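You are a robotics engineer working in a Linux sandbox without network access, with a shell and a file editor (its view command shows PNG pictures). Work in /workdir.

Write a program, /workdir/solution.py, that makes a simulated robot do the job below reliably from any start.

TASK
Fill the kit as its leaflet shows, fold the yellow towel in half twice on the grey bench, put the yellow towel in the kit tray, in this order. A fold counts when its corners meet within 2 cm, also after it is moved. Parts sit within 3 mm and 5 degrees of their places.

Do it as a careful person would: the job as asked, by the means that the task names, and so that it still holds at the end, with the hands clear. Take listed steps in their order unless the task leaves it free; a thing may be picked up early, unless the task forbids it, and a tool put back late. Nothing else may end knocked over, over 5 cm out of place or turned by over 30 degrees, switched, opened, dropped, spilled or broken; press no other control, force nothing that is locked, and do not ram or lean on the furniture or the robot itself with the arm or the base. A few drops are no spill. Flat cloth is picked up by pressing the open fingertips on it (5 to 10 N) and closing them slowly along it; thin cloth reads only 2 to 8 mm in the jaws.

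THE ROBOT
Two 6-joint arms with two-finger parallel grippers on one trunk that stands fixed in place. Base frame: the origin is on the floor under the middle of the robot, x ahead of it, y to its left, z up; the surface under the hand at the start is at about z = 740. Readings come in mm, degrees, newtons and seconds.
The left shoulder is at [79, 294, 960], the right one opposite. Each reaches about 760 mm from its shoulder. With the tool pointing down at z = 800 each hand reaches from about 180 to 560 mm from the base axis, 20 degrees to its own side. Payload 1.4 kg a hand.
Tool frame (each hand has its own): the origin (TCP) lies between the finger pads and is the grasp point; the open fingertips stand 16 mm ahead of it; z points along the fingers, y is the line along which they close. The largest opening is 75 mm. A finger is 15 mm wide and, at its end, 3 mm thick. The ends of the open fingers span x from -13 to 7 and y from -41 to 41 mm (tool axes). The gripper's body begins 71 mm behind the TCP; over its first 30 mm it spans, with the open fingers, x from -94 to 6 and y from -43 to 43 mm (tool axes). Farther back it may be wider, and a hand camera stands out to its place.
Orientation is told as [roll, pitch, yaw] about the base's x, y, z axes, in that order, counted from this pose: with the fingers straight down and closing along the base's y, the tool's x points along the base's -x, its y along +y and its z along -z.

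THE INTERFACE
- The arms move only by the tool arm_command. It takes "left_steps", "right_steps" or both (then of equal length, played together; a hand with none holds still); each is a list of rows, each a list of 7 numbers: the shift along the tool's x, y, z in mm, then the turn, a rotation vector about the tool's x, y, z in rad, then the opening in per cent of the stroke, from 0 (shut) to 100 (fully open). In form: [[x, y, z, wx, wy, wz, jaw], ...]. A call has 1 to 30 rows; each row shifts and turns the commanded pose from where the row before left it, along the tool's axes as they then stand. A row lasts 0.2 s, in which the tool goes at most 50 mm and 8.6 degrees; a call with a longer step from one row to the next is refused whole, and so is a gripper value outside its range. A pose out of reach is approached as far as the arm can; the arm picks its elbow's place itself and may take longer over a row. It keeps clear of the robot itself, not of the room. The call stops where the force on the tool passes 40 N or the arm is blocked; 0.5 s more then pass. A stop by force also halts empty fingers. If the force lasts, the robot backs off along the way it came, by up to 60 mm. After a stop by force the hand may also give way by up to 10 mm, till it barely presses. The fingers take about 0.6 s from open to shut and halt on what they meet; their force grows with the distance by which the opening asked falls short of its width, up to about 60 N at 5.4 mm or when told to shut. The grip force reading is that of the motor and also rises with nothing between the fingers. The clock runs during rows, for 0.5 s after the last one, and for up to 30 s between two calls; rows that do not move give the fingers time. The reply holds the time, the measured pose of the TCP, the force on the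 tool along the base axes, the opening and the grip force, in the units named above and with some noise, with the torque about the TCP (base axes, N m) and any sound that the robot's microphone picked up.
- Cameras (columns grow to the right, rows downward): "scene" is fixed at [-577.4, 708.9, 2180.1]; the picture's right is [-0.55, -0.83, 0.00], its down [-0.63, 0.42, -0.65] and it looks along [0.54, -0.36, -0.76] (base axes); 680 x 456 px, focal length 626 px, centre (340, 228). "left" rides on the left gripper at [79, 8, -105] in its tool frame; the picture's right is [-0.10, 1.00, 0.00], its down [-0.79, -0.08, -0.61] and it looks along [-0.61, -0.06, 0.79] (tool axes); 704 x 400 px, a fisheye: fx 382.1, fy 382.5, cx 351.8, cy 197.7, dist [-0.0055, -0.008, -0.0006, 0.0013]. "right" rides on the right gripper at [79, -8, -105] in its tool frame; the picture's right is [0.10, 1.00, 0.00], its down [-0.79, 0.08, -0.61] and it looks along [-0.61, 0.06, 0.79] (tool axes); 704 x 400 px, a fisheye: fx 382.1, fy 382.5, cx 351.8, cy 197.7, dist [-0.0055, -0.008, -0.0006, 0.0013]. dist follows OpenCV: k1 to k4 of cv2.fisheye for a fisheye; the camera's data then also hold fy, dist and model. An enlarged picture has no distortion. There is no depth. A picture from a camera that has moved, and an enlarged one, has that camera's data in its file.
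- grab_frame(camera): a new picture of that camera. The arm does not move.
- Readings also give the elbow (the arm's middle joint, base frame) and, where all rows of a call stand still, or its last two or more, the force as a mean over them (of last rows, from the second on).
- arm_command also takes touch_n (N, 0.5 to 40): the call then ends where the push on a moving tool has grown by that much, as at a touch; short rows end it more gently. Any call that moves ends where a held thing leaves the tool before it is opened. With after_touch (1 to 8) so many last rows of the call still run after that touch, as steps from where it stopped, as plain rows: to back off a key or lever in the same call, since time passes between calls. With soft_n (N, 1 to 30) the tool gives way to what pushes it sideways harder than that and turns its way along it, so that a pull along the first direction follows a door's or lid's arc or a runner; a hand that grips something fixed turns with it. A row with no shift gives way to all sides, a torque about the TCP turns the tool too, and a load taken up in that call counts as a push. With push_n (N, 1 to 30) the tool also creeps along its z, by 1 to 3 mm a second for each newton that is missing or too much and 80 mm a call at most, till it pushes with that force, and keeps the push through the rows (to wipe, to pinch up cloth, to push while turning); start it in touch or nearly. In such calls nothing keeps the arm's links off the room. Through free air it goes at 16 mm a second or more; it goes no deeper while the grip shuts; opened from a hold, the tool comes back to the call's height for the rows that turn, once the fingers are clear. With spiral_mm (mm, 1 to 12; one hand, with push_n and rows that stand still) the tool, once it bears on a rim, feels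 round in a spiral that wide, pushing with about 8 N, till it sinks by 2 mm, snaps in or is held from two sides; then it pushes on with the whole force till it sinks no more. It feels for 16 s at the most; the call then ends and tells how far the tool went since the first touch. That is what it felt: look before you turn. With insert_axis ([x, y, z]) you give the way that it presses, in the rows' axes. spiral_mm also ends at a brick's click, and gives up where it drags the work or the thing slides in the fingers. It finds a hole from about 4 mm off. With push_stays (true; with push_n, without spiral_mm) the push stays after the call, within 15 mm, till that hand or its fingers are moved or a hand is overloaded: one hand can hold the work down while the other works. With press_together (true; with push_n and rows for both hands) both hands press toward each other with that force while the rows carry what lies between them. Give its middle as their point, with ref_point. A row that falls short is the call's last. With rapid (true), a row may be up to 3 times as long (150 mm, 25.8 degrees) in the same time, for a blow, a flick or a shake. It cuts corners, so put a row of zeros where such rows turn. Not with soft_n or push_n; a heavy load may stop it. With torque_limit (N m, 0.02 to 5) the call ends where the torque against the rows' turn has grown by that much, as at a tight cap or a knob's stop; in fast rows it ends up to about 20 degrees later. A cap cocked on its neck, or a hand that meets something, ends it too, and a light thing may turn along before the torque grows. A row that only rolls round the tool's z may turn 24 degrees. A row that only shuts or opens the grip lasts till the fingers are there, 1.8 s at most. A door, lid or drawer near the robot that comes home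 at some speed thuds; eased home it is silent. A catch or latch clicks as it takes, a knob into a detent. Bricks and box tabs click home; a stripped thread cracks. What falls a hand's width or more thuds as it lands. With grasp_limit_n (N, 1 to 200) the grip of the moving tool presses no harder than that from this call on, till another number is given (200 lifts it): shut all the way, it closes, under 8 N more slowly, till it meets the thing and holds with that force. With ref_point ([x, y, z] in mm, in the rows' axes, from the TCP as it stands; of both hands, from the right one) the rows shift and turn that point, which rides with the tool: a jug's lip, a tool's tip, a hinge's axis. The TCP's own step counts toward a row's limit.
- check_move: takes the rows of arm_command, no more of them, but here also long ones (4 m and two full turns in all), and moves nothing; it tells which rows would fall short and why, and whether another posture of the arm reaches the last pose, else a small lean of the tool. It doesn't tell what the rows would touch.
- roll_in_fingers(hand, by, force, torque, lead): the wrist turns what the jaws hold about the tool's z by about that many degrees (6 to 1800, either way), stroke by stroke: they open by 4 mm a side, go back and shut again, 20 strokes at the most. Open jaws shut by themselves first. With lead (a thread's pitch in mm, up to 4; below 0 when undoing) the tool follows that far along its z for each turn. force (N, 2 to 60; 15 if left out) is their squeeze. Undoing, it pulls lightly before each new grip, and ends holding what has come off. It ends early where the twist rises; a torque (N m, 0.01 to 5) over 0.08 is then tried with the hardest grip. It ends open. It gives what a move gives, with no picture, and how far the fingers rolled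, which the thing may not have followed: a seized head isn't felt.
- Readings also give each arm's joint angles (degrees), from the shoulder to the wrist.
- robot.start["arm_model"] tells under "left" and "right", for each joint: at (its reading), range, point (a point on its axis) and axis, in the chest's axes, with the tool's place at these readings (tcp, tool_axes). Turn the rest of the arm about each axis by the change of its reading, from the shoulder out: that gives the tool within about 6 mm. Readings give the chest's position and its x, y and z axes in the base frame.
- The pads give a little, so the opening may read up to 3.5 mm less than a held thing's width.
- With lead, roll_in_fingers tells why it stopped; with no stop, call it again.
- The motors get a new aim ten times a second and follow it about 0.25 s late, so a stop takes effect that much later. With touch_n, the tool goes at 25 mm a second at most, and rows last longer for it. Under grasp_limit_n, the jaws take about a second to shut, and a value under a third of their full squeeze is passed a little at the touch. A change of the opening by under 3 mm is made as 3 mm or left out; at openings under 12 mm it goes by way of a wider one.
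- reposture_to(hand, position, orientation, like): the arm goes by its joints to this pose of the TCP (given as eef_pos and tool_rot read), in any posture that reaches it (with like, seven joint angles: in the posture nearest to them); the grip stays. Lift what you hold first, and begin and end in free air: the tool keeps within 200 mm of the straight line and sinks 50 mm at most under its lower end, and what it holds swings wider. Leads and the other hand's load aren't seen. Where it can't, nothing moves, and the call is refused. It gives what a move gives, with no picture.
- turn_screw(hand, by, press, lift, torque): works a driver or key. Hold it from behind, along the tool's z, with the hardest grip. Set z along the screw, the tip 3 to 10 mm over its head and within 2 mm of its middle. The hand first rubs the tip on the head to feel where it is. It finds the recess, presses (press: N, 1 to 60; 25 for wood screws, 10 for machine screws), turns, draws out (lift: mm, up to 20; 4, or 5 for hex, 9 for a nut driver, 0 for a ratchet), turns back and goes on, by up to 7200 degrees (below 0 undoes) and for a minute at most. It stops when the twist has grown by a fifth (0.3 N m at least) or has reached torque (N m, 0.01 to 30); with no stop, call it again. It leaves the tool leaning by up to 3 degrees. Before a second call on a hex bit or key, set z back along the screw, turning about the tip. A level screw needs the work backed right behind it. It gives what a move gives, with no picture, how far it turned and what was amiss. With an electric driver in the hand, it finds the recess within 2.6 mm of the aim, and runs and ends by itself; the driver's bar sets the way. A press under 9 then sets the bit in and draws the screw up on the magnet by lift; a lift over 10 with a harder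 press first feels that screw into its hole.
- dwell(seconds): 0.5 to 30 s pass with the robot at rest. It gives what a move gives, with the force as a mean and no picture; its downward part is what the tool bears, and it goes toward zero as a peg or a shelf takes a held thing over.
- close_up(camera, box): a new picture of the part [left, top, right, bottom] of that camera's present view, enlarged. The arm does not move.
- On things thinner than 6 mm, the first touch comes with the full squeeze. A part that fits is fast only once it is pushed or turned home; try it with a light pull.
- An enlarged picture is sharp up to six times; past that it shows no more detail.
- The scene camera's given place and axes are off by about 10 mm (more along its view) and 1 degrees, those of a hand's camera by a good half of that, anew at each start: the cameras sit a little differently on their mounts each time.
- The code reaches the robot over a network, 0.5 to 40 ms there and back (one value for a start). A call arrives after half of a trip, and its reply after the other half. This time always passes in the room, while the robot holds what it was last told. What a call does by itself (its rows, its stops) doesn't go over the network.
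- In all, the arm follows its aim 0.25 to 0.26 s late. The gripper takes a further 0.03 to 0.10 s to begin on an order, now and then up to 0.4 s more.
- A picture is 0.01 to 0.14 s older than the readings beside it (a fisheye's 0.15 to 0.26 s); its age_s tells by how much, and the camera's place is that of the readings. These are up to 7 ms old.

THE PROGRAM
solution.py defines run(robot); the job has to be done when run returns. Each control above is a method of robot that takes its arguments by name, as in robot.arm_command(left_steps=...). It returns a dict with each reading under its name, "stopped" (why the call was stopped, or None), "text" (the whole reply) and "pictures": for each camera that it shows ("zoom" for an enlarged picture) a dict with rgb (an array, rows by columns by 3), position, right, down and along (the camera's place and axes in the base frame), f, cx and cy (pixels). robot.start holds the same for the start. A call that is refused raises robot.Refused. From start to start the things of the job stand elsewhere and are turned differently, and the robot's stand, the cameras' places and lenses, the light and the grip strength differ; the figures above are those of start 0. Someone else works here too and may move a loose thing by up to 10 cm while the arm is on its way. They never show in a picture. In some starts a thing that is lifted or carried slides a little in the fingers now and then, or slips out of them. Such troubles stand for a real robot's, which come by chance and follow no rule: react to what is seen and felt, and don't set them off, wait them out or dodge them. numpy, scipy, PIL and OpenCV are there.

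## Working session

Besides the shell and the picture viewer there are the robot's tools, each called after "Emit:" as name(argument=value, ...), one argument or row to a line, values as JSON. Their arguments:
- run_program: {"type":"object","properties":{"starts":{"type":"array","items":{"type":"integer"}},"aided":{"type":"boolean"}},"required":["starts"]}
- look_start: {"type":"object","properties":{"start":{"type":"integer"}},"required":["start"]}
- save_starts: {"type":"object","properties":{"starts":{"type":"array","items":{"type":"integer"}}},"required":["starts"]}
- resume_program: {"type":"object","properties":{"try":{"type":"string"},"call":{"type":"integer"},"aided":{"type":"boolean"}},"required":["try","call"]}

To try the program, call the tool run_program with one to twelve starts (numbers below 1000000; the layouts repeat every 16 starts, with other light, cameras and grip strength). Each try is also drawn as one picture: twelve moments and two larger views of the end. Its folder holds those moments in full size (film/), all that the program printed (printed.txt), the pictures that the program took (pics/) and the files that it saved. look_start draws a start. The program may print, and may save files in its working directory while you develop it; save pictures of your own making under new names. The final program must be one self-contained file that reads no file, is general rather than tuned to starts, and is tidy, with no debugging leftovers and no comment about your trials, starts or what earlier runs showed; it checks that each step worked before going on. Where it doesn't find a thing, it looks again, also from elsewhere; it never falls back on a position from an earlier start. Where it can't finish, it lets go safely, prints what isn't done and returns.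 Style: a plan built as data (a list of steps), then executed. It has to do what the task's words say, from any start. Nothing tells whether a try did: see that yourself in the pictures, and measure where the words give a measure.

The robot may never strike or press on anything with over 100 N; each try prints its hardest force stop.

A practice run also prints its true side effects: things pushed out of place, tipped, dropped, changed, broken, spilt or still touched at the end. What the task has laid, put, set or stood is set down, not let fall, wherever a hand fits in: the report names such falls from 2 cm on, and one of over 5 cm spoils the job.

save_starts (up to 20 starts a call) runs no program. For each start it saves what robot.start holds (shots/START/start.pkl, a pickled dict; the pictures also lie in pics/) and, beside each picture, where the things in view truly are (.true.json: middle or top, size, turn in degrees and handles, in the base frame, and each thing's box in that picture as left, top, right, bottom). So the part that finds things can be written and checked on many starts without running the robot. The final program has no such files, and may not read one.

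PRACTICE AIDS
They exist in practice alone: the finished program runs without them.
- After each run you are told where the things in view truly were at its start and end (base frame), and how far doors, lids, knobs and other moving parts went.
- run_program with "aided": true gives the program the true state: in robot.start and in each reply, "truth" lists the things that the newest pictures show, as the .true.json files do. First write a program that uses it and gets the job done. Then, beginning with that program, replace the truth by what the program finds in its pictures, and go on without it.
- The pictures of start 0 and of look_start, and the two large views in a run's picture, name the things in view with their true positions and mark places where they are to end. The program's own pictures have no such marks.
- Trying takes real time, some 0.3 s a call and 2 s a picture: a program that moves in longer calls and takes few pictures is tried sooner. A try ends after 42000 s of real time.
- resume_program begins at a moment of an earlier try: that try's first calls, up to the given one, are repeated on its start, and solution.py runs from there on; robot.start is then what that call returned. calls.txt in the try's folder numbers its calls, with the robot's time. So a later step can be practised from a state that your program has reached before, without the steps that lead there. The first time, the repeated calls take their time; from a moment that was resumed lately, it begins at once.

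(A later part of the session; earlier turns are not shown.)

```bash
cd /workdir && cat src/i_fold.py src/j_plan.py dev/dbg.py go.sh mk.sh
```

```text
# ---------------------------------------------------------------- folding the towel

def ahead(work, x, y, yaw=0.0):
    """The frame on the bench that faces as the robot does, so far ahead and to the left of the point between its shoulders."""
    return pose(raised((work.left.shoulder + work.right.shoulder) / 2), yawed(work.facing)) @ pose([x, y, 0], yawed(yaw))


def free_stretch(work):
    """From how far ahead to how far ahead the hands can lay cloth on the bench."""
    edge, leaflet = apply(inverse(ahead(work, 0, 0)), [raised(BENCH[0]), work.leaflet[0][:3, 3]])[:, 0]
    return max(edge + 50, 255), min(leaflet, 550)


def slide_tray(work, goal):
    """Take the tray by its side wall and slide it to this pose."""
    arm, wall = work.right, np.array([-15, TRAY_WALL / 2 - TRAY_HALF[1], 11])
    work.park(work.left)
    for _ in range(4):
        refind_tray(work, arm)
        distance, angle = gap(work.tray, goal)
        if distance < 12 and angle < 5:
            return
        leans = np.arange(-20, 45, 4)
        grips = tip_pose(wall, hand_axes(0, leans))
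        room = np.min([hand_room(work, arm, tray @ grips, 30) for tray in (work.tray, goal)], 0)
        grip = grips[np.argmax(np.minimum(room, 1) - 0.01 * abs(leans))]
        arm.jaw = 30
        work.swing(arm, shifted(work.tray @ grip, 35 * UP))
        work.move({arm: [work.tray @ grip]}, step=10)
        work.set_jaws({arm: 0}, grasp_limit_n=40)
        if arm.width > TRAY_WALL / 3:
            work.move({arm: [goal @ grip]}, step=12, rest=1)
            work.settle({arm: goal @ grip}, 4)
            work.bear_down([arm], 0)
            work.tray = levelled(arm.tool @ inverse(grip))
        work.set_jaws({arm: 30})
        work.move({arm: [shifted(arm.tool, 50 * UP)]}, step=15)
    raise Failure("the tray would not slide")


def make_room(work):
    """Slide the tray to the right, out of the way of the towel."""
    y = np.clip(ahead(work, 380, -400)[1, 3], BENCH[0, 1] + TRAY_HALF[1] + 25, 0)
    slide_tray(work, pose([0, y, 0]))


def corner_spots(work):
    """Places and axes for a pinch: at the corner that stands out most, at the others, and failing that anywhere."""
    shape = work.towel
    middle = shape.points.mean(0)
    corners = sorted(shape.corners(), key=lambda corner: corner.doubt - length(corner.tip - middle) / 20 + work.random.uniform())
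    return ([corner.hem(side) for corner in corners for side in (1, -1)]
            + [(0.7 * point + 0.3 * middle, 90) for point in shape.points[::30]])


def trail_out(work, spots, opening=50):
    """Lift the towel at the first of these spots that is in reach and trail it out across the bench.

    What only the right hand can reach is just brought over to the left one.
    """
    plans = (plan_pinch(work, [place], [axis], [(axis - 90, axis + 90)], 10, [arm]) for arm in work.arms for place, axis in spots)
    tools = next(filter(None, plans), None)
    if tools is None:
        raise Failure("the towel cannot be reached")
    log('trail', [(a.hand, t[:2, 3]) for a, t in tools.items()])
    hover(work, tools, opening)
    pinch(work, tools)
    hanger, hang = Hanger(work, tools, work.facing + 90), 1.3 * TOWEL_SIDE
    if work.left in tools:
        hanger.go([at_height(blend(hanger.frame, ahead(work, 420, 200, 90), 0.4), 180)])
        hanger.lay_out(ahead(work, 390, -110, 90), hang)
    else:
        hanger.go([at_height(hanger.frame, hang)])
        hanger.lay_out(ahead(work, 390, 0, 90), hang, hang - 60)


def hang_out(work, tools, opening=50):
    """Lift the towel by two spots of its rim, stretch it and lay it down toward the robot."""
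    hover(work, tools, opening)
    pinch(work, tools)
    hanger, (near, far) = Hanger(work, tools, work.facing), free_stretch(work)
    hanger.go([at_height(blend(hanger.frame, ahead(work, 420, 50), share), share * (TOWEL_SIDE + 30)) for share in (0.35, 1)])
    if hanger.loaded:
        hanger.tighten()
    hanger.lay_out(ahead(work, near, 50), TOWEL_SIDE - 25, TOWEL_SIDE + 20 - (far - near))


def edge_grips(work):
    """Pinches at the two corners of the outline that most likely span one of the towel's edges, or None."""
    shape, pairs = work.towel, []
    for first, second in itertools.permutations(shape.corners(), 2):
        span, along = length(second.tip - first.tip), unit(second.tip - first.tip)
        bulge = -((shape.points - first.tip) @ left_of(along)).min()
        doubt = (min(first.doubt, 3) + min(second.doubt, 3) + max((span - TOWEL_SIDE) / 15, (TOWEL_SIDE - span) / 35) + bulge / 30
                 - (1.5 if shape.share > 0.45 else 0.3) * along @ toward(work.facing + 90) + work.random.uniform(0, 0.4))
        if span > 0.62 * TOWEL_SIDE and doubt < 8:
            pairs.append((doubt, *zip(first.hem(1), second.hem(-1))))
    for doubt, places, axes in sorted(pairs, key=lambda pair: pair[0]):
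        tools = plan_pinch(work, places, axes, np.add.outer(axes, [-90, 90]), 20)
        log('pair', round(doubt, 1), np.ravel(places).round(), np.round(axes), tools is not None)
        if tools:
            return tools
    return None


def middle_grips(work):
    """Pinches on the towel's middle line, as told from a whole hem, with the line's frame and the towel's size; or None."""
    for hem, span in sorted(work.towel.whole_hems(), key=lambda found: found[0][:2, 0] @ toward(work.facing)):
        x, y, _ = apply(inverse(hem), raised(work.towel.points)).T
        sides = [y[(x > 15) & (x < 165) & (y * side > 60)] for side in (1, -1)]
        if x.max() < TOWEL_SIDE - 95 or max(map(np.ptp, sides)) > 22:
            log('hem', round(span), 'refused', x.max(), list(map(np.ptp, sides)))
            continue
        across = max(span, np.median(sides[0]) - np.median(sides[1]))
        width, depth = TOWEL_SIDES if across < TOWEL_SIDE - 2 else TOWEL_SIDES[::-1]
        line, axis = hem @ pose([depth / 2, 0, 0]), heading(hem[:3, 0])
        places = apply(line, [[0, side * (width / 2 - 45), 0] for side in (-1, 1)])
        tools = plan_pinch(work, places, [axis] * 2, [(axis - 90, axis + 90)] * 2)
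        log('hem', round(span), round(across), round(axis), x.max().round(), np.round(list(map(np.ptp, sides))), tools is not None, rel(hem))
        if tools and abs(wrapped(axis - work.facing, 180)) < 50:
            return tools, width, depth
    return None


def unfold(work):
    """Open a badly folded towel by lifting its top layer alone, near the open edge."""
    frame, size, _ = work.towel.rectangle()
    axis, places = heading(frame[:3, 0]), apply(frame, raised((size / 2 - 42) * [[1, -1], [1, 1]]))
    tools = size[1] > 0.8 * TOWEL_SIDE and plan_pinch(work, places, [axis] * 2, [(axis - 90, axis + 90)] * 2, 20)
    log('unfold', bool(tools))
    work.towel_size = None
    if tools:
        hang_out(work, tools, 40)
    else:
        trail_out(work, [(places[0], axis), *corner_spots(work)], 40)


def spread_towel(work):
    """Lift the towel and lay it out again till it lies open; where that brings no gain, start afresh from a corner."""
    for count in range(10):
        see_towel(work)
        if middle_grips(work):
            return
        tools = edge_grips(work) if count % 5 or (count == 0 and work.towel.share > 0.58) else None
        if work.towel_size is not None:
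            unfold(work)
        elif tools:
            hang_out(work, tools)
        else:
            trail_out(work, corner_spots(work))
        mark(work)
    raise Failure("the towel does not lie open yet")


def fold_once(work):
    """Lift the towel by its middle line with both hands and lay it down doubled, the crease toward the robot."""
    tools, width, depth = middle_grips(work)
    hover(work, tools, 50)
    pinch(work, tools)
    work.towel_size = np.array([depth / 2, width])
    hanger = Hanger(work, work.arms, work.facing)
    hanger.widen(4)
    hanger.double(ahead(work, 300, 40), depth / 2 - 20, free_stretch(work)[1] - 305, 12)


def fold_again(work):
    """Lift the doubled towel by its middle and lay it down doubled again, the crease toward the tray.

    A pinch on top catches only the upper layer, so a first pinch at the crease raises a ridge through both.
    """
    arm, (frame, (width, depth), _) = work.right, work.towel.rectangle()
    yaw = heading(frame[:3, 0])
    crease, middle = (plan_pinch(work, [apply(frame, [x, 0, 0])], [yaw + 90], [yaw], hands=[arm]) for x in (12 - width / 2, 2))
    if not (crease and middle):
        raise Failure("the doubled towel cannot be reached")
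    hover(work, crease, 56)
    pinch(work, crease, 8)
    log(tips(work, frame)[1], rel(frame))
    full(work, arm)
    work.set_jaws({arm: 24})
    work.move({arm: [arm.tool, shifted(arm.tool, 45 * UP)]}, step=12)
    arm.jaw = 42
    work.move({arm: [shifted(middle[arm], 45 * UP)]}, rest=1)
    pinch(work, middle)
    log(tips(work, frame)[1], rel(frame))
    full(work, arm)
    work.towel_size = np.array([depth / 2, width])
    Hanger(work, [arm], yaw + 90).double(ahead(work, 360, -115, 90), depth / 2 - 24, 280, 28)


def check_fold(work, layers):
    """See that the towel's outline is the rectangle that the last fold should have left."""
    see_towel(work, 1.0 + layers)
    _, size, stray = work.towel.rectangle()
    excess = size - work.towel_size
    closeups(work)
    if excess.min() < -14 or excess.max() > 14 or stray > 12:
        raise Failure("the towel's corners do not meet")


def stow_towel(work):
    """Take the folded towel by its crease, turn it toward the tray and draw it over the wall into the bay."""
    size, hanger = work.towel.rectangle()[1], take_crease(work)
    middle = pose([size[0] / 2 - 24, 0, 0])
    end = work.tray @ pose(BAY_MIDDLE, yawed(90)) @ inverse(middle)
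    turning = at_height(hanger.frame, 36) @ middle, end @ pose([260, 0, 32]) @ middle
    hanger.go([blend(*turning, share) @ inverse(middle) for share in np.linspace(0, 1, 6)], 10)
    say(work, 'turned')
    hanger.go([end @ pose([x, 0, z]) for x, z in ((215, 90), (140, 90), (65, 60), (0, 26))], 12, 1)
    work_jaws(work, hanger.hands, 20, hanger.frame[:3, 3] - 100 * UP)
    hanger.go([end @ pose([-42, 0, 42]), end @ pose([-70, 0, 80])], 8)
    say(work, 'out')
    work.expect_towel(end @ middle, [-130, -120], [130, 120])


def pat_towel(work):
    """Press the four stacked corners flat."""
    see_towel(work, TRAY_FLOOR + 5, convex=True)
    pat(work, work.towel.quadrangle()[1])


def check_tray(work):
    """See that the towel lies inside the tray's bay, still folded."""
    see_towel(work, TRAY_FLOOR + 5, convex=True)
    _, size, stray = work.towel.rectangle()
    closeups(work)
    if abs(apply(inverse(work.tray), raised(work.towel.points)) - BAY_MIDDLE).max() > TRAY_HALF[1]:
        raise Failure("the towel is not inside the bay")
    if abs(size - work.towel_size).max() > 18 or stray > 18:
        raise Failure("the towel has come unfolded")


def fetch_tray(work):
    """Slide the tray back to where it was found."""
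    if gap(work.tray, np.eye(4))[0] > 12:
        slide_tray(work, np.eye(4))


# ---------------------------------------------------------------- the plan

def let_go(work):
    """Lower whatever the hands hold, release it and rise clear."""
    for arm in work.arms:
        arm.forget_command()
    laden = [arm for arm in work.arms if holds(arm)]
    if laden:
        lowered = {arm: [at_height(arm.tool, min(arm.tool[2, 3], GRIP_HEIGHT - PAD_AHEAD))] for arm in laden}
        work.move(lowered, step=10, touch_n=12)
        work.set_jaws({arm: arm.width + JAW_SPARE for arm in laden})
    low = [arm for arm in work.arms if arm.tool[2, 3] < 80]
    if low:
        work.move({arm: [drawn_back(arm.tool), at_height(work.outward(arm, drawn_back(arm.tool), 60 * (len(low) - 1)), 110)]
                   for arm in low}, step=12)


def clear_hands(work):
    for arm in work.arms:
        work.park(arm)


@dataclass(frozen=True)
class Step:
    """One step of the plan. When it fails, the work is taken up again `back` steps before it."""

    task: str
    action: Callable
    arguments: tuple = ()
    back: int = 0
    tries: int = 2


JOB = [
    Step("find the kit tray", find_tray),
    Step("calibrate the left arm", calibrate_arm, ("left",)),
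    Step("calibrate the right arm", calibrate_arm, ("right",)),
    Step("find the leaflet", find_leaflet),
    Step("read the leaflet", read_leaflet, back=1),
    Step("find the kit's parts", find_parts),
    Step("put the ink jars in their pockets", fill_pockets, ("jar",), back=1, tries=3),
    Step("put the stamps in their pockets", fill_pockets, ("stamp",), back=2, tries=3),
    Step("check the kit", check_kit, back=3, tries=3),
    Step("slide the tray aside", make_room),
    Step("spread the towel", spread_towel, tries=8),
    Step("fold the towel once", fold_once, back=1, tries=5),
    Step("check the first fold", check_fold, (2,), back=2, tries=6),
    Step("fold the towel again", fold_again, back=1, tries=5),
    Step("check the second fold", check_fold, (4,), back=4, tries=6),
    Step("put the towel in the tray", stow_towel, back=1, tries=6),
    Step("pat the towel's corners flat", pat_towel),
    Step("check the towel in the tray", check_tray, back=7, tries=4),
]
TIDYING = [
    Step("slide the tray back", fetch_tray),
    Step("take the hands clear", clear_hands),
]


def execute(work, plan):
    """Work through the plan; returns the steps that are left undone."""
    position, failures = 0, Counter()
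    while position < len(plan):
        step = plan[position]
        try:
            step.action(work, *step.arguments)
            position += 1
        except (Failure, work.robot.Refused) as trouble:
            print(f"Trouble in the step '{step.task}': {trouble}.")
            let_go(work)
            failures[step] += 1
            if failures[step] == step.tries:
                break
            position -= step.back
    return plan[position:]


def run(robot):
    work = Workplace(robot)
    undone = execute(work, JOB) + execute(work, TIDYING)
    print("Not done: " + "; ".join(step.task for step in undone) if undone else "The job is done.")

import pickle, time
np.set_printoptions(precision=1,suppress=True,linewidth=200)
_T0=time.time()
def log(*a):
    import re
    t=' '.join(map(str,a));t=re.sub(r'np\.\w+|array|, dtype=\w+|[()]','',t);t=re.sub(r'(\.\d\d)\d+',r'\1',t);t=re.sub(r' +',' ',t).replace('[ ','[').replace(' ]',']')
    with open('out.txt','a') as f:print(f'{getattr(Rig,"n",0)}:',t,file=f)
_call=Rig.call;Rig.n=0;SETTLE=[];Rig.truth={};VIEWS=[]
def _dcall(self,control,**k):
    r=_call(self,control,**k);Rig.n+=1;self.last=r
    for t in r.get('truth') or []:
        if 'centre' in t:Rig.truth[t['name']]=t
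    if r.get('stopped') and 'touch' not in str(r['stopped']):log('STOP',r['stopped'])
    if 'out of reach' in r.get('text',''):log('REACH',[l[:11]+l[56:190] for l in r['text'].split('\n') if 'out of reach' in l],*([[np.degrees(a.angles_for(a.aim)).round() for a in self.arms],arms_apart(*[(a,a.aim[None]) for a in self.arms])] if 'other arm' in r['text'] else []))
    return r
Rig.call=_dcall
_look=Rig.look
def _dlook(self,arm,at=None):
    v=_look(self,arm,at);d=dict(v.__dict__);d['clear']=(v.clear>0);VIEWS.append(dict(view=d,n=Rig.n,hand=arm.hand,tool=arm.tool,width=arm.width,truth=dict(Rig.truth),T0=getattr(Rig,'T0',None),tag=getattr(self,'tag','')));return v
Rig.look=_dlook
def save_state(w,f='state.pkl'):
    pickle.dump(dict(arms=[(a.rough_stand,a.errors) for a in w.arms],truth=Rig.truth,extra={k:v for k,v in w.__dict__.items() if k in('tray','leaflet','bench')}),open(f,'wb'))
def save_views():
    for v in VIEWS:
        d=v['view'];d['rgb']=cv2.imencode('.jpg',d['rgb'],[cv2.IMWRITE_JPEG_QUALITY,97,cv2.IMWRITE_JPEG_SAMPLING_FACTOR,cv2.IMWRITE_JPEG_SAMPLING_FACTOR_444])[1];d['clear']=cv2.imencode('.png',np.uint8(d['clear']))[1]
    pickle.dump(VIEWS,open('views.pkl','wb'))
def load_state(w,S):
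    for a,(r,e) in zip(w.arms,S['arms']):a.rough_stand=r;a.set_errors(e);a.calibrated=True
    w.__dict__.update(S['extra']);Rig.truth.update(S['truth'])
def TT():
    t=Rig.truth['kit tray'];return inverse(pose([*t['centre'][:2],740],yawed(t['yaw']+90)))
import traceback
def guarded(f):
    def run(robot):
        try:f(robot)
        except Failure as e:log('FAILURE',e)
        except Exception:open('out.txt','a').write(traceback.format_exc()[-900:])
        finally:save_views();log('real time',round(time.time()-_T0))
    return run

import os,hashlib
def startup(robot):
    w=Workplace(robot);key=hashlib.md5(robot.start['pictures']['scene']['rgb'][::40,::40].tobytes()[:0]+repr((robot.start['pictures']['scene']['position'],robot.start['left_eef_pos'])).encode()).hexdigest()[:8];f=f'/workdir/dev/cal/{key}.pkl'
    if os.path.exists(f):
        load_state(w,pickle.load(open(f,'rb')));w.set_jaws({a:0 for a in w.arms});w.park(w.left)
    else:
        find_tray(w)
        for h in HANDS:calibrate_arm(w,h)
        save_state(w,f)
    return w
def C():return apply(Rig.T0,Rig.truth['yellow towel']['own_corners']).round().astype(int) if 'yellow towel' in Rig.truth else np.zeros(0)
def CC():
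    c=C()
    if not len(c):return ''
    if np.ptp(c[:,:2],axis=0).max()<60:
        c=c[np.argsort(c[:,2],kind='stable')];return f'{c[0].tolist()} {(c[1:]-c[0]).tolist()} SPREAD {length(c[:,None]-c).max():.0f}'.replace(', ',',')
    return str(c.tolist()).replace(', ',',')
SNAP={}
def snap(w,a,r=50):
    w.tag='end';w.look(a,apply(a.tool,np.array(list(itertools.product((-r*.8,r*.8),(-r,r),(16,))))+[15,0,0]))
def peek(w,p=None,r=200):
    S=View(pickle.load(open(SCENE,'rb'))['pictures']['scene'])
    p=np.mean([apply(a.tool,[0,0,16]) for a in w.arms if not w.is_parked(a)],0) if p is None else p
    c=S.project(apply(inverse(w.right.stand),p));h=r*626/1800
    pic=w.call('close_up',camera='scene',box=[int(c[0]-1.4*h),int(c[1]-h),int(c[0]+1.4*h),int(c[1]+h)])['pictures']['zoom']
    v=View(pic);d=dict(v.__dict__);d['clear']=v.clear>0;VIEWS.append(dict(view=d,n=Rig.n,hand='scene',truth=dict(Rig.truth),T0=Rig.T0,tag='snap'))
SCENE='/workdir/shots/0/start.pkl'
def full(w,*arms):
    for a in arms:w.tag='snap';w.look(a)
def say(w,t,extra=None):
    log(t,*[f'{a.width}/{a.squeeze}N z{apply(a.tool,[0,0,16])[2]:.0f}' for a in w.arms],CC() if extra is None else [e.round() for e in extra.values()])
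    if t in SNAP.get(Rig.k,''):peek(w)
def show(w):
    s=w.towel;f,size,stray=s.rectangle()
    log('shape',round(s.share,2),f[:2,3].round(),round(heading(f[:3,0])),size.round(),round(stray),[round(c.bluntness) for c in s.quadrangle()] if stray<30 else '',CC())
def mark(w):checkpoint(w,Rig.k,'mark')
def _key(r):return '/workdir/dev/cp/%.1f_%.0f_%.0f.pkl'%(r['clock'],*[np.round(sum(r[h+'_eef_pos'])/5) for h in HANDS])
def checkpoint(w,k,name):
    r=w.call('dwell',seconds=.5);rb=w.robot;w.robot=None
    import io,sys
    S=dict(w=_plain(w),n=Rig.n,k=k,truth=Rig.truth,T0=getattr(Rig,'T0',None),pos=r['left_eef_pos']+r['right_eef_pos']);pickle.dump(S,open(_key(r),'wb'));pickle.dump(S,open(f'cp{Rig.n}.pkl','wb'));w.robot=rb;log('CP next',k,name,'t',r['clock'],round(time.time()-_T0))
def _plain(w):
    d=dict(w.__dict__);d.pop('last',0);d.pop('left');d.pop('right');d['arms']=[{**a.__dict__,'lens':{**a.lens.__dict__,'rgb':None,'clear':np.uint8(a.lens.clear)}} for a in w.arms]
    d['orders']=[o.__dict__ for o in w.orders];d['parts']={w.orders.index(o):p.__dict__ for o,p in w.parts.items()};d['filled']=[w.orders.index(o) for o in w.filled];d['towel']=w.towel and w.towel.__dict__;return d
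def _mk(c,d):o=c.__new__(c);o.__dict__.update(d);return o
def _work(d):
    w=_mk(Workplace,d);w.left,w.right=w.arms=[_mk(Arm,{**a,'lens':_mk(View,a['lens'])}) for a in d['arms']];w.orders=[_mk(Part,o) for o in d['orders']]
    w.parts={w.orders[i]:_mk(Part,p) for i,p in d['parts'].items()};w.filled={w.orders[i] for i in d['filled']};w.towel=d['towel'] and _mk(Shape,d['towel']);return w
def restore(robot):
    import glob
    r=robot.start
    if r['clock']==0:
        Rig.truth.update({t['name']:t for t in r.get('truth') or [] if 'centre' in t})
        w=startup(robot)
        if Rig.truth:Rig.T0=TT()
        return w,0
    L=[pickle.load(open(f,'rb')) for f in glob.glob('/workdir/dev/cp/*.pkl') if abs(float(f.split('/')[-1].split('_')[0])-r['clock'])<.35]
    S=min(L,key=lambda S:length(np.subtract(S['pos'],r['left_eef_pos']+r['right_eef_pos'])));w=_work(S['w']);w.robot=robot;[a.note(r) for a in w.arms];Rig.n=S['n'];Rig.truth.update(S['truth']);Rig.T0=S['T0'];return w,S['k']
def steps(robot,first=None,last=99,fails=99,snaps={}):
    SNAP.update(snaps)
    w,k=restore(robot);k=max(k,3) if first is None else first;L=JOB+TIDYING;F=Counter()
    w.__dict__.setdefault('towel_area',raised(grid([-170,170],[150,550],30)).reshape(-1,3));w.__dict__.setdefault('towel_trailing',0);w.towel and w.towel.__dict__.setdefault('trailing',0);w.__dict__.setdefault('towel_size',np.array([320,335]))
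    while k<min(len(L),last):
        s=L[k];Rig.k=k
        try:s.action(w,*s.arguments);k+=1
        except (Failure,robot.Refused) as e:
            log('FAIL',s.task,e);let_go(w);F[s]+=1;k-=s.back
            if F[s]==s.tries or sum(F.values())>=fails:last=0
        checkpoint(w,k,s.action.__name__)
    return w

def rel(f):return str(apply(inverse(f),apply(Rig.T0,Rig.truth['yellow towel']['own_corners'])).round().astype(int).tolist()).replace(', ',',') if 'yellow towel' in Rig.truth else ''
def tips(w,f):return [apply(inverse(f)@a.tool,16*UP).round() for a in w.arms]
def closeups(w):
    f,size,_=w.towel.rectangle();w.tag='close';a=min(w.arms,key=w.is_parked)
    w.look(a,apply(f,raised((size/2+25)*[[1,1],[1,-1],[-1,1],[-1,-1]])));VIEWS[-1].update(outline=w.towel.points,k=Rig.k)
    if Rig.k in(14,17):
        q=w.towel.quadrangle()[1];p=raised(q.apex+18*toward(q.inward)+45*np.array([[1,1],[1,-1],[-1,1],[-1,-1]]),5)
        w.face(a,p,within=330,normal=unit(np.r_[-toward(q.inward-30),.9]),steepness=.5);w.tag='slant';w.look(a,p);VIEWS[-1].update(outline=w.towel.points,k=Rig.k)
#!/bin/bash
cd /workdir; printf '@guarded\ndef run(robot):steps(robot,%s)\n' "$1" > dev/m4.py; ./mk.sh dev/m4.py
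#!/bin/bash
cd /workdir; cat src/[a-y]_*.py dev/dbg.py "$@" > solution.py; python3 -m py_compile solution.py; cat src/[a-y]_*.py > dev/sol.py; cat >> dev/sol.py <<'F'

import pickle
np.set_printoptions(precision=1,suppress=True,linewidth=200)
VIEWS=[{}]
def log(*a):print(*a)
def views(run):
    L=pickle.load(open(f'/workdir/runs/{run}/views.pkl','rb'))
    for l in L:
        v=View.__new__(View);v.__dict__.update(l['view']);
        if v.rgb.ndim<3:v.rgb=cv2.imdecode(v.rgb,-1);v.clear=cv2.imdecode(v.clear,-1)
        v.clear=v.clear.astype(np.float32);l['view']=v
    return L
def TT(truth):
    t=truth['kit tray'];return inverse(pose([*t['centre'][:2],740],yawed(t['yaw']+90)))
def _mk(c,d):o=c.__new__(c);o.__dict__.update(d);return o
def _work(d):
    w=_mk(Workplace,d);w.left,w.right=w.arms=[_mk(Arm,{**a,'lens':_mk(View,a['lens'])}) for a in d['arms']];w.orders=[_mk(Part,o) for o in d['orders']]
    w.parts={w.orders[i]:_mk(Part,p) for i,p in d['parts'].items()};w.filled={w.orders[i] for i in d['filled']};w.towel=d['towel'] and _mk(Shape,d['towel']);return w
def cp(run,n):return _work(pickle.load(open(f'/workdir/runs/{run}/cp{n}.pkl','rb'))['w'])
def say(*a):pass
F
echo "def rel(*a):return ''" >> dev/sol.py
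```

```bash
cd /workdir && cat src/c_cell.py
```

```text
# ---------------------------------------------------------------- the workplace

BENCH = np.array([[-200.0, -440.0], [420.0, 800.0]])
LEAFLET_LEAN, LEAFLET_HEIGHT = 30.0, 275.0


class Workplace(Rig):
    """The robot together with what it knows of the bench."""

    def __init__(self, robot):
        super().__init__(robot)
        self.tray = np.eye(4)
        self.leaflet = None
        self.orders = []
        self.parts = {}
        self.filled = set()
        self.towel = None
        self.towel_size = None
        self.towel_trailing = 0.0
        self.towel_area = raised(grid([-170, 170], [150, 550], 30)).reshape(-1, 3)
        self.random = np.random.default_rng(0)

    @property
    def taken(self):
        return [order.place for order in self.filled]

    @property
    def facing(self):
        return heading(self.right.stand[:3, 0])

    def expect_towel(self, frame, low, high):
        self.towel_trailing = heading(frame[:3, 0])
        self.towel_area = apply(frame, raised(grid(low, high, 30))).reshape(-1, 3)

    def leaflet_room(self, points):
        """Distance of points from the leaflet; till it is found, from all the space behind the tray."""
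        if self.leaflet is None:
            return TRAY_HALF[0] + 0.25 * points[..., 2] - points[..., 0]
        foot, half_width = self.leaflet
        x, y, z = np.moveaxis(apply(inverse(foot), points), -1, 0)
        lean = np.radians(LEAFLET_LEAN)
        return outside(z * np.sin(lean) - x * np.cos(lean), abs(y) - half_width, z - LEAFLET_HEIGHT)

    def tray_room(self, points):
        x, y, z = np.moveaxis(apply(inverse(self.tray), points), -1, 0)
        beyond = outside(abs(x) - TRAY_HALF[0], abs(y) - TRAY_HALF[1])
        walls = np.minimum(abs(beyond + TRAY_WALL / 2), abs(x - FOAM_END - TRAY_WALL / 2)) - TRAY_WALL / 2
        return np.min([outside(beyond, z - TRAY_FLOOR), outside(beyond, x - FOAM_END, z - FOAM_TOP),
                       outside(np.maximum(beyond, walls), z - TRAY_RIM)], 0)

    def drawn_in(self, arm, bearing, z=200.0):
        return pose(raised(arm.shoulder[:2] + 300 * toward(bearing), z), hand_axes(bearing))

    def route(self, arm, goal, floor):
        """A way to the pose through free air above `floor`, with the hand drawn in if need be."""
        first, last = (at_height(tool, max(tool[2, 3], floor)) for tool in (arm.tool, goal))
        bearings = [arm.bearing(tool[:3, 3]) for tool in (first, last)]
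        near, far = (self.drawn_in(arm, bearing, floor + 20) for bearing in bearings)
        high = [self.drawn_in(arm, bearing) for bearing in bearings]
        routes, other = [], self.other(arm)
        for detour in ([], [near], [far], high[:1], high[1:], high):
            path = arm.joint_path([first, *detour, last])
            path[:, 2, 3] = np.maximum(path[:, 2, 3], floor)
            room = np.min([self.leaflet_room(apply_each(path, arm.outline(arm.width))).min(1) - 45,
                           arm.body_room(path) - 5, arms_apart((arm, path), (other, other.tool[None]))[:, 0] - 25], 0)
            routes.append((np.maximum(-room, 0).max() + 4 * len(routes), [first, *path, goal]))
        return min(routes, key=lambda route: route[0])[1]

    def swing(self, arm, goal, floor=110.0):
        """Go to a pose through free air; returns whether the hand got there."""
        for extra in (0, 0, 50):
            self.move({arm: self.route(arm, goal, floor + extra)}, rest=2)
            if gap(arm.tool, goal)[0] < 14:
                return True
            log('RESYNC', gap(arm.tool, goal))
            arm.forget_command()
        return False

    def reach(self, arm, goal, floor=110.0):
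        if not self.swing(arm, goal, floor):
            raise Failure(f"the {arm.hand} hand did not get where it was sent")

    def outward(self, arm, tool, distance):
        """The pose shifted to the arm's own side."""
        return shifted(tool, distance * unit(arm.shoulder - self.other(arm).shoulder))

    def parking(self, arm):
        return self.drawn_in(arm, self.facing + (65 if arm is self.left else -65), 220)

    def is_parked(self, arm):
        return gap(arm.tool, self.parking(arm))[0] < 40

    def park(self, arm):
        """Fold the arm away to its own side."""
        if not self.is_parked(arm):
            self.reach(arm, self.parking(arm))

    def lookouts(self, arm, count=30000):
        """A random choice of tool poses in free air from which the camera can look round."""
        bearing = np.radians(self.random.uniform(-110, 110, count))
        reach, z = self.random.uniform(170, 620, count), self.random.uniform(110, 400, count)
        places = np.c_[arm.pivot[:2] + reach[:, None] * toward(np.degrees(bearing)), BENCH_HEIGHT + z]
        wrists = self.random.uniform([-65, -45, -110], [20, 45, 110], (count, 3))
        axes = turn(bearing[:, None] * UP) @ Rotation.from_euler("YXZ", wrists, degrees=True).as_matrix()
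        tools = arm.stand @ pose(places, axes @ FINGERS_DOWN)
        tools = tools[arm.slack(tools) > 5]
        points = apply_each(tools, arm.outline(arm.width))
        free = (points[..., 2] > 90) & (self.leaflet_room(points) > 45)
        return tools[free.all(1) & (arm.body_room(tools) > 35)]

    @staticmethod
    def in_sight(arm, tools, points, border=12):
        """For each tool pose, which of the points its camera would have in plain view."""
        lens = arm.lens
        lens.frame, lens.clear = arm.mount, np.ones_like(lens.clear)
        for hull in gripper_hulls(arm.width):
            lens.hide(hull, border + 8)
        pixels = lens.pixels(apply_each(inverse(tools @ arm.mount), points))
        inside = ((pixels > border) & (pixels < lens.size - border)).all(-1)
        columns, rows = np.moveaxis(np.clip(pixels, 0, lens.size - 1).astype(int), -1, 0)
        return inside & (lens.clear[rows, columns] > 0)

    def face(self, arm, points, border=20, within=400, normal=UP, steepness=0.7):
        """Take the camera to where it sees most of the points well; returns which it sees."""
        tools = self.lookouts(arm)
        sight = (tools @ arm.mount)[:, None, :3, 3] - points
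        squareness = unit(sight) @ normal
        seen = self.in_sight(arm, tools, points, border) & (length(sight) < within) & (squareness > steepness)
        effort = length(arm.angles_for(tools) - arm.angles_for(arm.tool))
        best = np.argmax((seen * (1 + squareness)).mean(1) - 0.02 * effort)
        if seen[best].any():
            self.swing(arm, tools[best])
        return seen[best]

    def survey(self, arm, points, most, **wishes):
        """Pictures that between them show the points."""
        for _ in range(most):
            seen = self.face(arm, points, **wishes)
            if seen.any():
                yield self.look(arm)
            if seen.all() or not seen.any():
                return
            points = points[~seen]


def find_tray(work):
    """Look round for the tray, and found the bench frame on it."""
    work.set_jaws({arm: 0 for arm in work.arms})
    work.park(work.left)
    arm = work.right
    for reach, bearing in itertools.product((260, 350), (30, -10, 55, -45)):
        place = raised(arm.shoulder[:2] + reach * toward(bearing), 230)
        work.move({arm: arm.joint_path([arm.tool, pose(place, hand_axes(bearing - 25))])}, rest=2)
        view = work.look(arm)
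        tray = search_tray(view)
        if tray is not None:
            arm.calibrate([(view.read_frame, inverse(tray) @ view.frame)])
            work.left.rough_stand = arm.rough_stand
            work.left.set_errors(work.left.errors)
            return
    raise Failure("the kit tray is nowhere to be seen")


def foam_marks(work):
    return apply(work.tray, raised(grid([-160, -108], [-52, 108], 27), FOAM_TOP)).reshape(-1, 3)


def calibrate_arm(work, hand, wanted=10):
    """Learn the arm's errors by looking at the tray from many postures."""
    arm, other = work.arms if hand == "left" else work.arms[::-1]
    work.park(other)
    marks = foam_marks(work)
    sightings, visited = [], [arm.angles_for(arm.tool)]
    for _ in range(3 * wanted):
        tools = work.lookouts(arm)
        sight = (tools @ arm.mount)[:, :3, 3] - marks.mean(0)
        tools = tools[(length(sight) < 400) & (unit(sight)[:, 2] > 0.7)]
        tools = tools[np.argsort(-work.in_sight(arm, tools, marks, 20).mean(1), kind="stable")[:60]]
        angles = arm.angles_for(tools)
        novelty = length((angles[:, None] - visited) * [2, 1, 1, 1, 1.5, 0.7]).min(1)
        visited.append(angles[np.argmax(novelty)])
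        work.swing(arm, tools[np.argmax(novelty)])
        view = work.look(arm)
        tray = track_tray(view, work.tray, (14, 9, 6, 4, 3, 2, 2)) if sightings else None
        tray = search_tray(view) if tray is None else tray
        if tray is None:
            log('cal lost')
            continue
        sightings.append((view.read_frame, work.tray @ inverse(tray) @ view.frame))
        misfit = arm.calibrate(sightings)
        if misfit.max() > 4:
            log('cal pop', hand, len(sightings), misfit.round(1))
            sightings.pop(int(np.argmax(misfit)))
            arm.calibrate(sightings)
        if len(sightings) == wanted:
            log('cal', hand, misfit.round(1))
            arm.calibrated = True
            return
    raise Failure(f"the {hand} arm could not be calibrated on the tray")


def refind_tray(work, arm):
    """Look where the tray stands now."""
    for shift in ([0, 0, 0], [0, -90, 0], [0, 90, 0], [90, 0, 0]):
        work.face(arm, foam_marks(work) + shift, border=50, within=450)
        view = work.look(arm)
        tray = track_tray(view, work.tray, (12, 8, 5, 3, 2, 2), work.taken)
        tray = search_tray(view, work.taken) if tray is None else tray
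        if tray is not None:
            log('refind', tray[:3, 3], heading(tray[:3, 0]))
            work.tray = levelled(tray)
            return
    raise Failure("the kit tray was lost from sight")
```

```bash
cd /workdir && diff src/a_base.py src_two/a_base.py; diff src/h_cloth.py src_two/h_cloth.py; diff src/i_fold.py src_two/i_fold.py; cat sm.py lg.sh fl.sh; cat dev/vs.py dev/vt.py; ls dev
```

```text
445c445
<         jaws = {arm: openings or [arm.jaw] * count for arm in paths}
---
>         jaws = openings or {arm: [arm.jaw] * count for arm in paths}
5,7c5
< PINCH_FORCE = 7.0
< # The opening that holds cloth; the full squeeze of shut jaws would jam its layers into each other.
< CLOTH_GRIP = 2.3
---
> PINCH_FORCE, CLOTH_SQUEEZE = 7.0, 2.4
89c87,96
< def hover(work, tools, opening):
---
> def clamp(work, arms):
>     """Shut the jaws by degrees till they just hold the cloth; a hard squeeze would jam its layers into each other."""
>     for opening in (4.2, 3.0, 2.0, 1.2):
>         loose = {arm: opening for arm in arms if arm.squeeze < CLOTH_SQUEEZE or arm.jaw > 5}
>         if loose:
>             work.set_jaws(loose)
>             log('  clamp', opening, [(a.hand[0], a.width, a.squeeze) for a in arms], work.last['clock'])
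> 
> 
> def hover(work, tools, openings):
95c102
<     for arm in sorted(above, key=work.is_parked):
---
>     for arm, opening in zip(tools, np.broadcast_to(openings, len(tools))):
96a104
>     for arm in sorted(above, key=work.is_parked):
101c109
< def pinch(work, tools, opening=CLOTH_GRIP, anchor=None):
---
> def pinch(work, tools, anchor=None):
109c117,118
<     work_jaws(work, tools, opening, anchor)
---
>     work_jaws(work, tools, 8.5, anchor)
>     clamp(work, tools)
110a120,121
>     if not all(map(holds, tools)):
>         raise Failure("the fingers did not catch the cloth")
115,116c126
<     start, paths = max(arm.jaw for arm in arms), {}
<     openings = [*np.linspace(start, opening, int(abs(start - opening) / 3.6) + 1)[1:], opening, opening]
---
>     count, paths, openings = int(max(abs(arm.jaw - opening) for arm in arms) / 4) + 2, {}, {}
120c130,131
<         paths[arm] = [shifted(arm.aim, (start - jaw) / 2 * way) for jaw in openings]
---
>         openings[arm] = [*np.linspace(arm.jaw, opening, count)[1:], opening]
>         paths[arm] = [shifted(arm.aim, (arm.jaw - jaw) / 2 * way) for jaw in openings[arm]]
127c138
<     crease, axis, inward = frame @ pose([-size[0] / 2, 0, 0]), heading(frame[:3, 0]), frame[:3, 0]
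---
>     crease, axis, inward = frame @ pose([0, -size[1] / 2, 0], yawed(90)), heading(frame[:3, 1]), frame[:3, 1]
135c146
<     pinch(work, bite, anchor=frame[:3, 3])
---
>     pinch(work, bite, frame[:3, 3])
141c152,153
<     work_jaws(work, [right], CLOTH_GRIP)
---
>     work_jaws(work, [right], 8.5)
>     clamp(work, [right])
147a160,161
>     if not holds(right):
>         raise Failure("the fingers did not catch all layers")
158,159d171
<         if not all(map(holds, arms)):
<             raise Failure("the fingers did not catch the cloth")
221,228c233,237
<     def double(self, end, hang, run, clearance):
<         """Lift cloth by its middle till its halves hang together, and draw it down flat over the distance `run`.
< 
<         The ends brush the bench for a long way first, so that no corner is tucked under.
<         """
<         self.go([at_height(self.frame, z) for z in (60, hang + clearance + 12)], 15)
<         self.lay(end, [(run, hang + clearance, 0), (run - 25, hang + clearance / 2 - 6, 0), (hang + 5, hang - 22, 5),
<                        (0.75 * hang, 0.67 * hang, 12), (0.55 * hang, 0.42 * hang, 22), (42, 26, 35)], 15)
---
>     def double(self, end, half):
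>         """Lift cloth that is held by its middle line, so that its halves hang together, and draw it down flat."""
>         self.go([at_height(self.frame, z) for z in (60, half + 5)], 15)
>         self.lay(end, [(half + 35, half - 2, 0), (half, half - 31, 5), (half - 40, half - 55, 10),
>                        (0.55 * half, 0.5 * half - 12, 20), (45, 26, 35)], 15)
49,50c49,50
< def corner_spots(work):
<     """Places and axes for a pinch: at the corner that stands out most, at the others, and failing that anywhere."""
---
> def trail_out(work):
>     """Lift the towel by the corner that stands out most, or failing that anywhere, and trail it out across the bench."""
54,63c54,56
<     return ([corner.hem(side) for corner in corners for side in (1, -1)]
<             + [(0.7 * point + 0.3 * middle, 90) for point in shape.points[::30]])
< 
< 
< def trail_out(work, spots, opening=50):
<     """Lift the towel at the first of these spots that is in reach and trail it out across the bench.
< 
<     What only the right hand can reach is just brought over to the left one.
<     """
<     plans = (plan_pinch(work, [place], [axis], [(axis - 90, axis + 90)], 10, [arm]) for arm in work.arms for place, axis in spots)
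---
>     spots = [corner.hem(side) for corner in corners for side in (1, -1)]
>     spots += [(0.7 * point + 0.3 * middle, 90) for point in shape.points[::30]]
>     plans = (plan_pinch(work, [place], [axis], [(axis - 90, axis + 90)], 10, [work.left]) for place, axis in spots)
68c61
<     hover(work, tools, opening)
---
>     hover(work, tools, 50)
70,76c63,65
<     hanger, hang = Hanger(work, tools, work.facing + 90), 1.3 * TOWEL_SIDE
<     if work.left in tools:
<         hanger.go([at_height(blend(hanger.frame, ahead(work, 420, 200, 90), 0.4), 180)])
<         hanger.lay_out(ahead(work, 390, -110, 90), hang)
<     else:
<         hanger.go([at_height(hanger.frame, hang)])
<         hanger.lay_out(ahead(work, 390, 0, 90), hang, hang - 60)
---
>     hanger = Hanger(work, tools, work.facing + 90)
>     hanger.go([at_height(blend(hanger.frame, ahead(work, 420, 200, 90), 0.4), 180)])
>     hanger.lay_out(ahead(work, 390, -110, 90), 1.3 * TOWEL_SIDE)
79c68
< def hang_out(work, tools, opening=50):
---
> def hang_out(work, tools):
81c70
<     hover(work, tools, opening)
---
>     hover(work, tools, 50)
127,139d115
< def unfold(work):
<     """Open a badly folded towel by lifting its top layer alone, near the open edge."""
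<     frame, size, _ = work.towel.rectangle()
<     axis, places = heading(frame[:3, 0]), apply(frame, raised((size / 2 - 42) * [[1, -1], [1, 1]]))
<     tools = size[1] > 0.8 * TOWEL_SIDE and plan_pinch(work, places, [axis] * 2, [(axis - 90, axis + 90)] * 2, 20)
<     log('unfold', bool(tools))
<     work.towel_size = None
<     if tools:
<         hang_out(work, tools, 40)
<     else:
<         trail_out(work, [(places[0], axis), *corner_spots(work)], 40)
< 
< 
147,149c123
<         if work.towel_size is not None:
<             unfold(work)
<         elif tools:
---
>         if tools:
152c126
<             trail_out(work, corner_spots(work))
---
>             trail_out(work)
165c139
<     hanger.double(ahead(work, 300, 40), depth / 2 - 20, free_stretch(work)[1] - 305, 12)
---
>     hanger.double(ahead(work, free_stretch(work)[0] + 62, 70, 38), depth / 2)
169,173c143,144
<     """Lift the doubled towel by its middle and lay it down doubled again, the crease toward the tray.
< 
<     A pinch on top catches only the upper layer, so a first pinch at the crease raises a ridge through both.
<     """
<     arm, (frame, (width, depth), _) = work.right, work.towel.rectangle()
---
>     """Lift the doubled towel by its middle line and lay it down doubled again, the crease toward the tray."""
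>     frame, (width, depth), _ = work.towel.rectangle()
175,176c146,147
<     crease, middle = (plan_pinch(work, [apply(frame, [x, 0, 0])], [yaw + 90], [yaw], hands=[arm]) for x in (12 - width / 2, 2))
<     if not (crease and middle):
---
>     tools = plan_pinch(work, apply(frame, [[16 - width / 2, 0, 0], [width / 2 - 24, 0, 0]]), [yaw + 90] * 2, [yaw] * 2)
>     if tools is None:
178,188c149,152
<     hover(work, crease, 56)
<     pinch(work, crease, 8)
<     log(tips(work, frame)[1], rel(frame))
<     full(work, arm)
<     work.set_jaws({arm: 24})
<     work.move({arm: [arm.tool, shifted(arm.tool, 45 * UP)]}, step=12)
<     arm.jaw = 42
<     work.move({arm: [shifted(middle[arm], 45 * UP)]}, rest=1)
<     pinch(work, middle)
<     log(tips(work, frame)[1], rel(frame))
<     full(work, arm)
---
>     hover(work, tools, (58, 42))
>     pinch(work, tools)
>     log(tips(work, frame), rel(frame))
>     full(work, *work.arms)
190c154,156
<     Hanger(work, [arm], yaw + 90).double(ahead(work, 360, -115, 90), depth / 2 - 24, 280, 28)
---
>     hanger = Hanger(work, work.arms, yaw + 90)
>     hanger.widen(3)
>     hanger.double(ahead(work, 320, 60, -20), depth / 2)
206c172
<     middle = pose([size[0] / 2 - 24, 0, 0])
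---
>     middle = pose([size[1] / 2 - 24, 0, 0])
208c174
<     turning = at_height(hanger.frame, 36) @ middle, end @ pose([260, 0, 32]) @ middle
---
>     turning = at_height(hanger.frame, 36) @ middle, end @ pose([260, 0, 32]) @ middle @ pose([0, 0, 0], yawed(0))
215c181
<     work.expect_towel(end @ middle, [-130, -120], [130, 120])
---
>     work.expect_towel(work.tray, [-70, -130], [170, 130])
221c187
<     pat(work, work.towel.quadrangle()[1])
---
>     pat(work, work.towel.quadrangle()[2])
import sys,os,re
R=[r for r in sorted(os.listdir('/workdir/runs')) if re.search(sys.argv[1],r)]
for r in R:
    o=[];k=3
    for l in open(f'/workdir/runs/{r}/out.txt'):
        w=l.split()
        if 'CP next' in l:k=int(w[3])
        elif ' shape ' in l:
            m=re.search(r'\] -?\d+ \[(\d+)\. (\d+)\.\] (\d+)',l);s=f'{m[1]}x{m[2]}/{m[3]}'
            if k==10:o.append(w[2][1:] if w[2][0]=='0' else w[2])
            else:
                e=re.search(r'SPREAD (\d+)',l);c=re.search(r'(\[\[.*\]\])$',l.strip())
                if c and not e:
                    import numpy as np
                    c=np.array(eval(c[1]));d=np.linalg.norm(c[:,None]-c,axis=-1)+np.eye(4)*999;e=[0,'%d,%d'%(d.min(),d.min(1).max())]
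                if k!=16:o.append({12:'F1',14:'F2',17:'TRAY'}.get(k,str(k))+f'@{w[0][:-1]}({s} e{e[1] if e else ""})')
        elif w[1:2]==['trail']:o.append('T')
        elif w[1:2]==['unfold']:o.append('U')
        elif w[1:2]==['taut']:o.append('H%d'%float(w[3]))
        elif 'FAIL' in l:o.append('<<'+w[0]+' '.join(w[-6:])+'>>')
        elif 'REACH' in l:o.append('R'+('b' if 'body' in l else 'a' if 'other arm' in l else ''))
        elif 'STOP' in l and 'left the tool' not in l:o.append('STOP@'+w[0])
        elif 'real time' in l:o.append('t'+w[-1])
        elif 'Error' in l:o.append(l.strip())
    print(r,' '.join(o))
#!/bin/bash
cd /workdir; for r in $(ls runs | tail -${1:-1}); do [ ${1:-1} -gt 1 ] && echo "== $r"; grep -v -E " hold |seated|plan seats| take |refind|'jar'| down 1 |CP next [1-9] ${2:+|$2}" runs/$r/out.txt | sed 's/\.\([] ,]\)/\1/g; s/ ,/,/g' | cut -c1-${3:-190}; done
#!/bin/bash
# fold logs of runs matching $1, from step $2 up to step $3
cd /workdir; for r in $(ls runs | grep -E "$1"); do echo "== $r"; awk -v a=${2:-11} -v b=${3:-19} '/CP next/{k=$4;next} (k>=a&&k<=b)||k==""' runs/$r/out.txt | grep -v -E " hold |seated|plan seats| take |refind|'jar'| down 1 |left the tool${4:+|$4}" | sed 's/\.\([] ,]\)/\1/g; s/ ,/,/g; s/, /,/g; s/lying end/LE/' | cut -c1-${5:-150}; done
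from sol import *
from mo import montage
import sys,os,re
R=sorted(os.listdir('../runs'));a=sys.argv[1];ims=[];lab=[]
for r in (R[-int(a):] if a.isdigit() else [x for x in R if re.search(a,x)]):
  G=[]
  for v in views(r):
    if v['tag']!='towel':continue
    G.append(v)
    if 'shape' not in v:continue
    P=v['shape'];c=(P.max(0)+P.min(0))/2;h=max(np.ptp(P,axis=0).max()/2+25,110);k=2*h/400
    cells=raised(c+h-k*np.stack(np.mgrid[:400,:400],-1));im=np.zeros((400,400,3),np.uint8)
    for g in G[::-1]:
      col,seen=g['view'].colours(cells);im[seen]=col[seen][:,::-1]
    px=lambda p:tuple(((c+h-p[:2])/k)[::-1].round().astype(int).tolist())
    for p in P[::2]:cv2.circle(im,px(p),0,(255,0,0),-1)
    if 'yellow towel' in v['truth']:
      T=v['T0']
      for i,p in enumerate(apply(T,v['truth']['yellow towel']['own_corners'])):cv2.circle(im,px(p),4,(255,0,255),1);cv2.putText(im,str(i),px(p),0,.5,(0,0,0),1)
    ims.append(im);lab.append(f"{r[:3]} {v['n']} x{len(G)} {c.round()}");G=[]
s=eval('slice(%s)'%sys.argv[4]) if len(sys.argv)>4 else slice(None)
montage(ims[s],min(len(ims[s]),int(sys.argv[2])),'v.png',float(sys.argv[3]),lab[s])
import sys,os
exec(open('/workdir/dev/sol.py').read())
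from mo import montage
runs=sorted(os.listdir('/workdir/runs'))
R=runs[-int(sys.argv[1]):] if sys.argv[1].isdigit() and len(sys.argv[1])<3 else [r for r in runs if re.search(sys.argv[1],r)]
ims=[];lab=[]
for r in R:
    for l in views(r):
        if l['tag'] in sys.argv[2].split(','):
            im=l['view'].rgb[...,::-1];k=min(704/im.shape[1],400/im.shape[0]);im=cv2.resize(im,None,fx=k,fy=k,interpolation=cv2.INTER_AREA)[:400,:704];o=np.zeros((400,704,3),np.uint8);o[:im.shape[0],:im.shape[1]]=im;ims.append(o);lab.append(f"{r[:3]}s{r[9:]} {l['n']}")
s=eval('slice(%s)'%sys.argv[5]) if len(sys.argv)>5 else slice(None)
montage(ims[s],min(len(ims[s]),int(sys.argv[3])),'v.png',float(sys.argv[4]),lab[s])
cal
cal.pkl
chk.pkl
chk2.pkl
cp
dbg.py
det.pkl
e1.py
e2.py
e3.py
e4.py
e5.py
e6.py
e7.py
e8.py
e9.py
ed.py
ex.py
f1.py
f2.py
fake.py
fe.py
fe2.py
fe3.py
fe4.py
h1.py
h2.py
k1.py
k2.py
k3.py
k4.py
lib0.py
m1.py
m10.py
m11.py
m2.py
m3.py
m4.py
m5.py
m6.py
m7.py
m8.py
m9.py
m_left_0.png
m_left_12.png
m_left_4.png
m_left_8.png
m_right_0.png
m_right_12.png
m_right_4.png
m_right_8.png
m_scene_0.png
m_scene_12.png
m_scene_4.png
m_scene_8.png
mask_0_left.png
mask_0_right.png
mask_14_left.png
mask_14_right.png
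mask_5_left.png
mask_5_right.png
mask_9_left.png
mask_9_right.png
mo.py
mont.py
n1.py
n2.py
n3.py
o.txt
p1.py
pair.pkl
par.txt
pf.py
pf2.py
pf3.py
pf4.py
pv.py
q1.py
q2.py
q3.py
r1.py
s1.py
sol.py
state12.pkl
t1.py
t10.py
t11.py
t12.py
t13.py
t14.py
t15.py
t16.py
t17.py
t2.py
t3.py
t4.py
t5.py
t6.py
t7.py
t8.py
t9.py
v.png
v1.png
vc.py
vf.py
vis0.py
vn.py
vq.py
vs.py
vsc.py
vt.py
vv.sh
vw.py
vz.py
```

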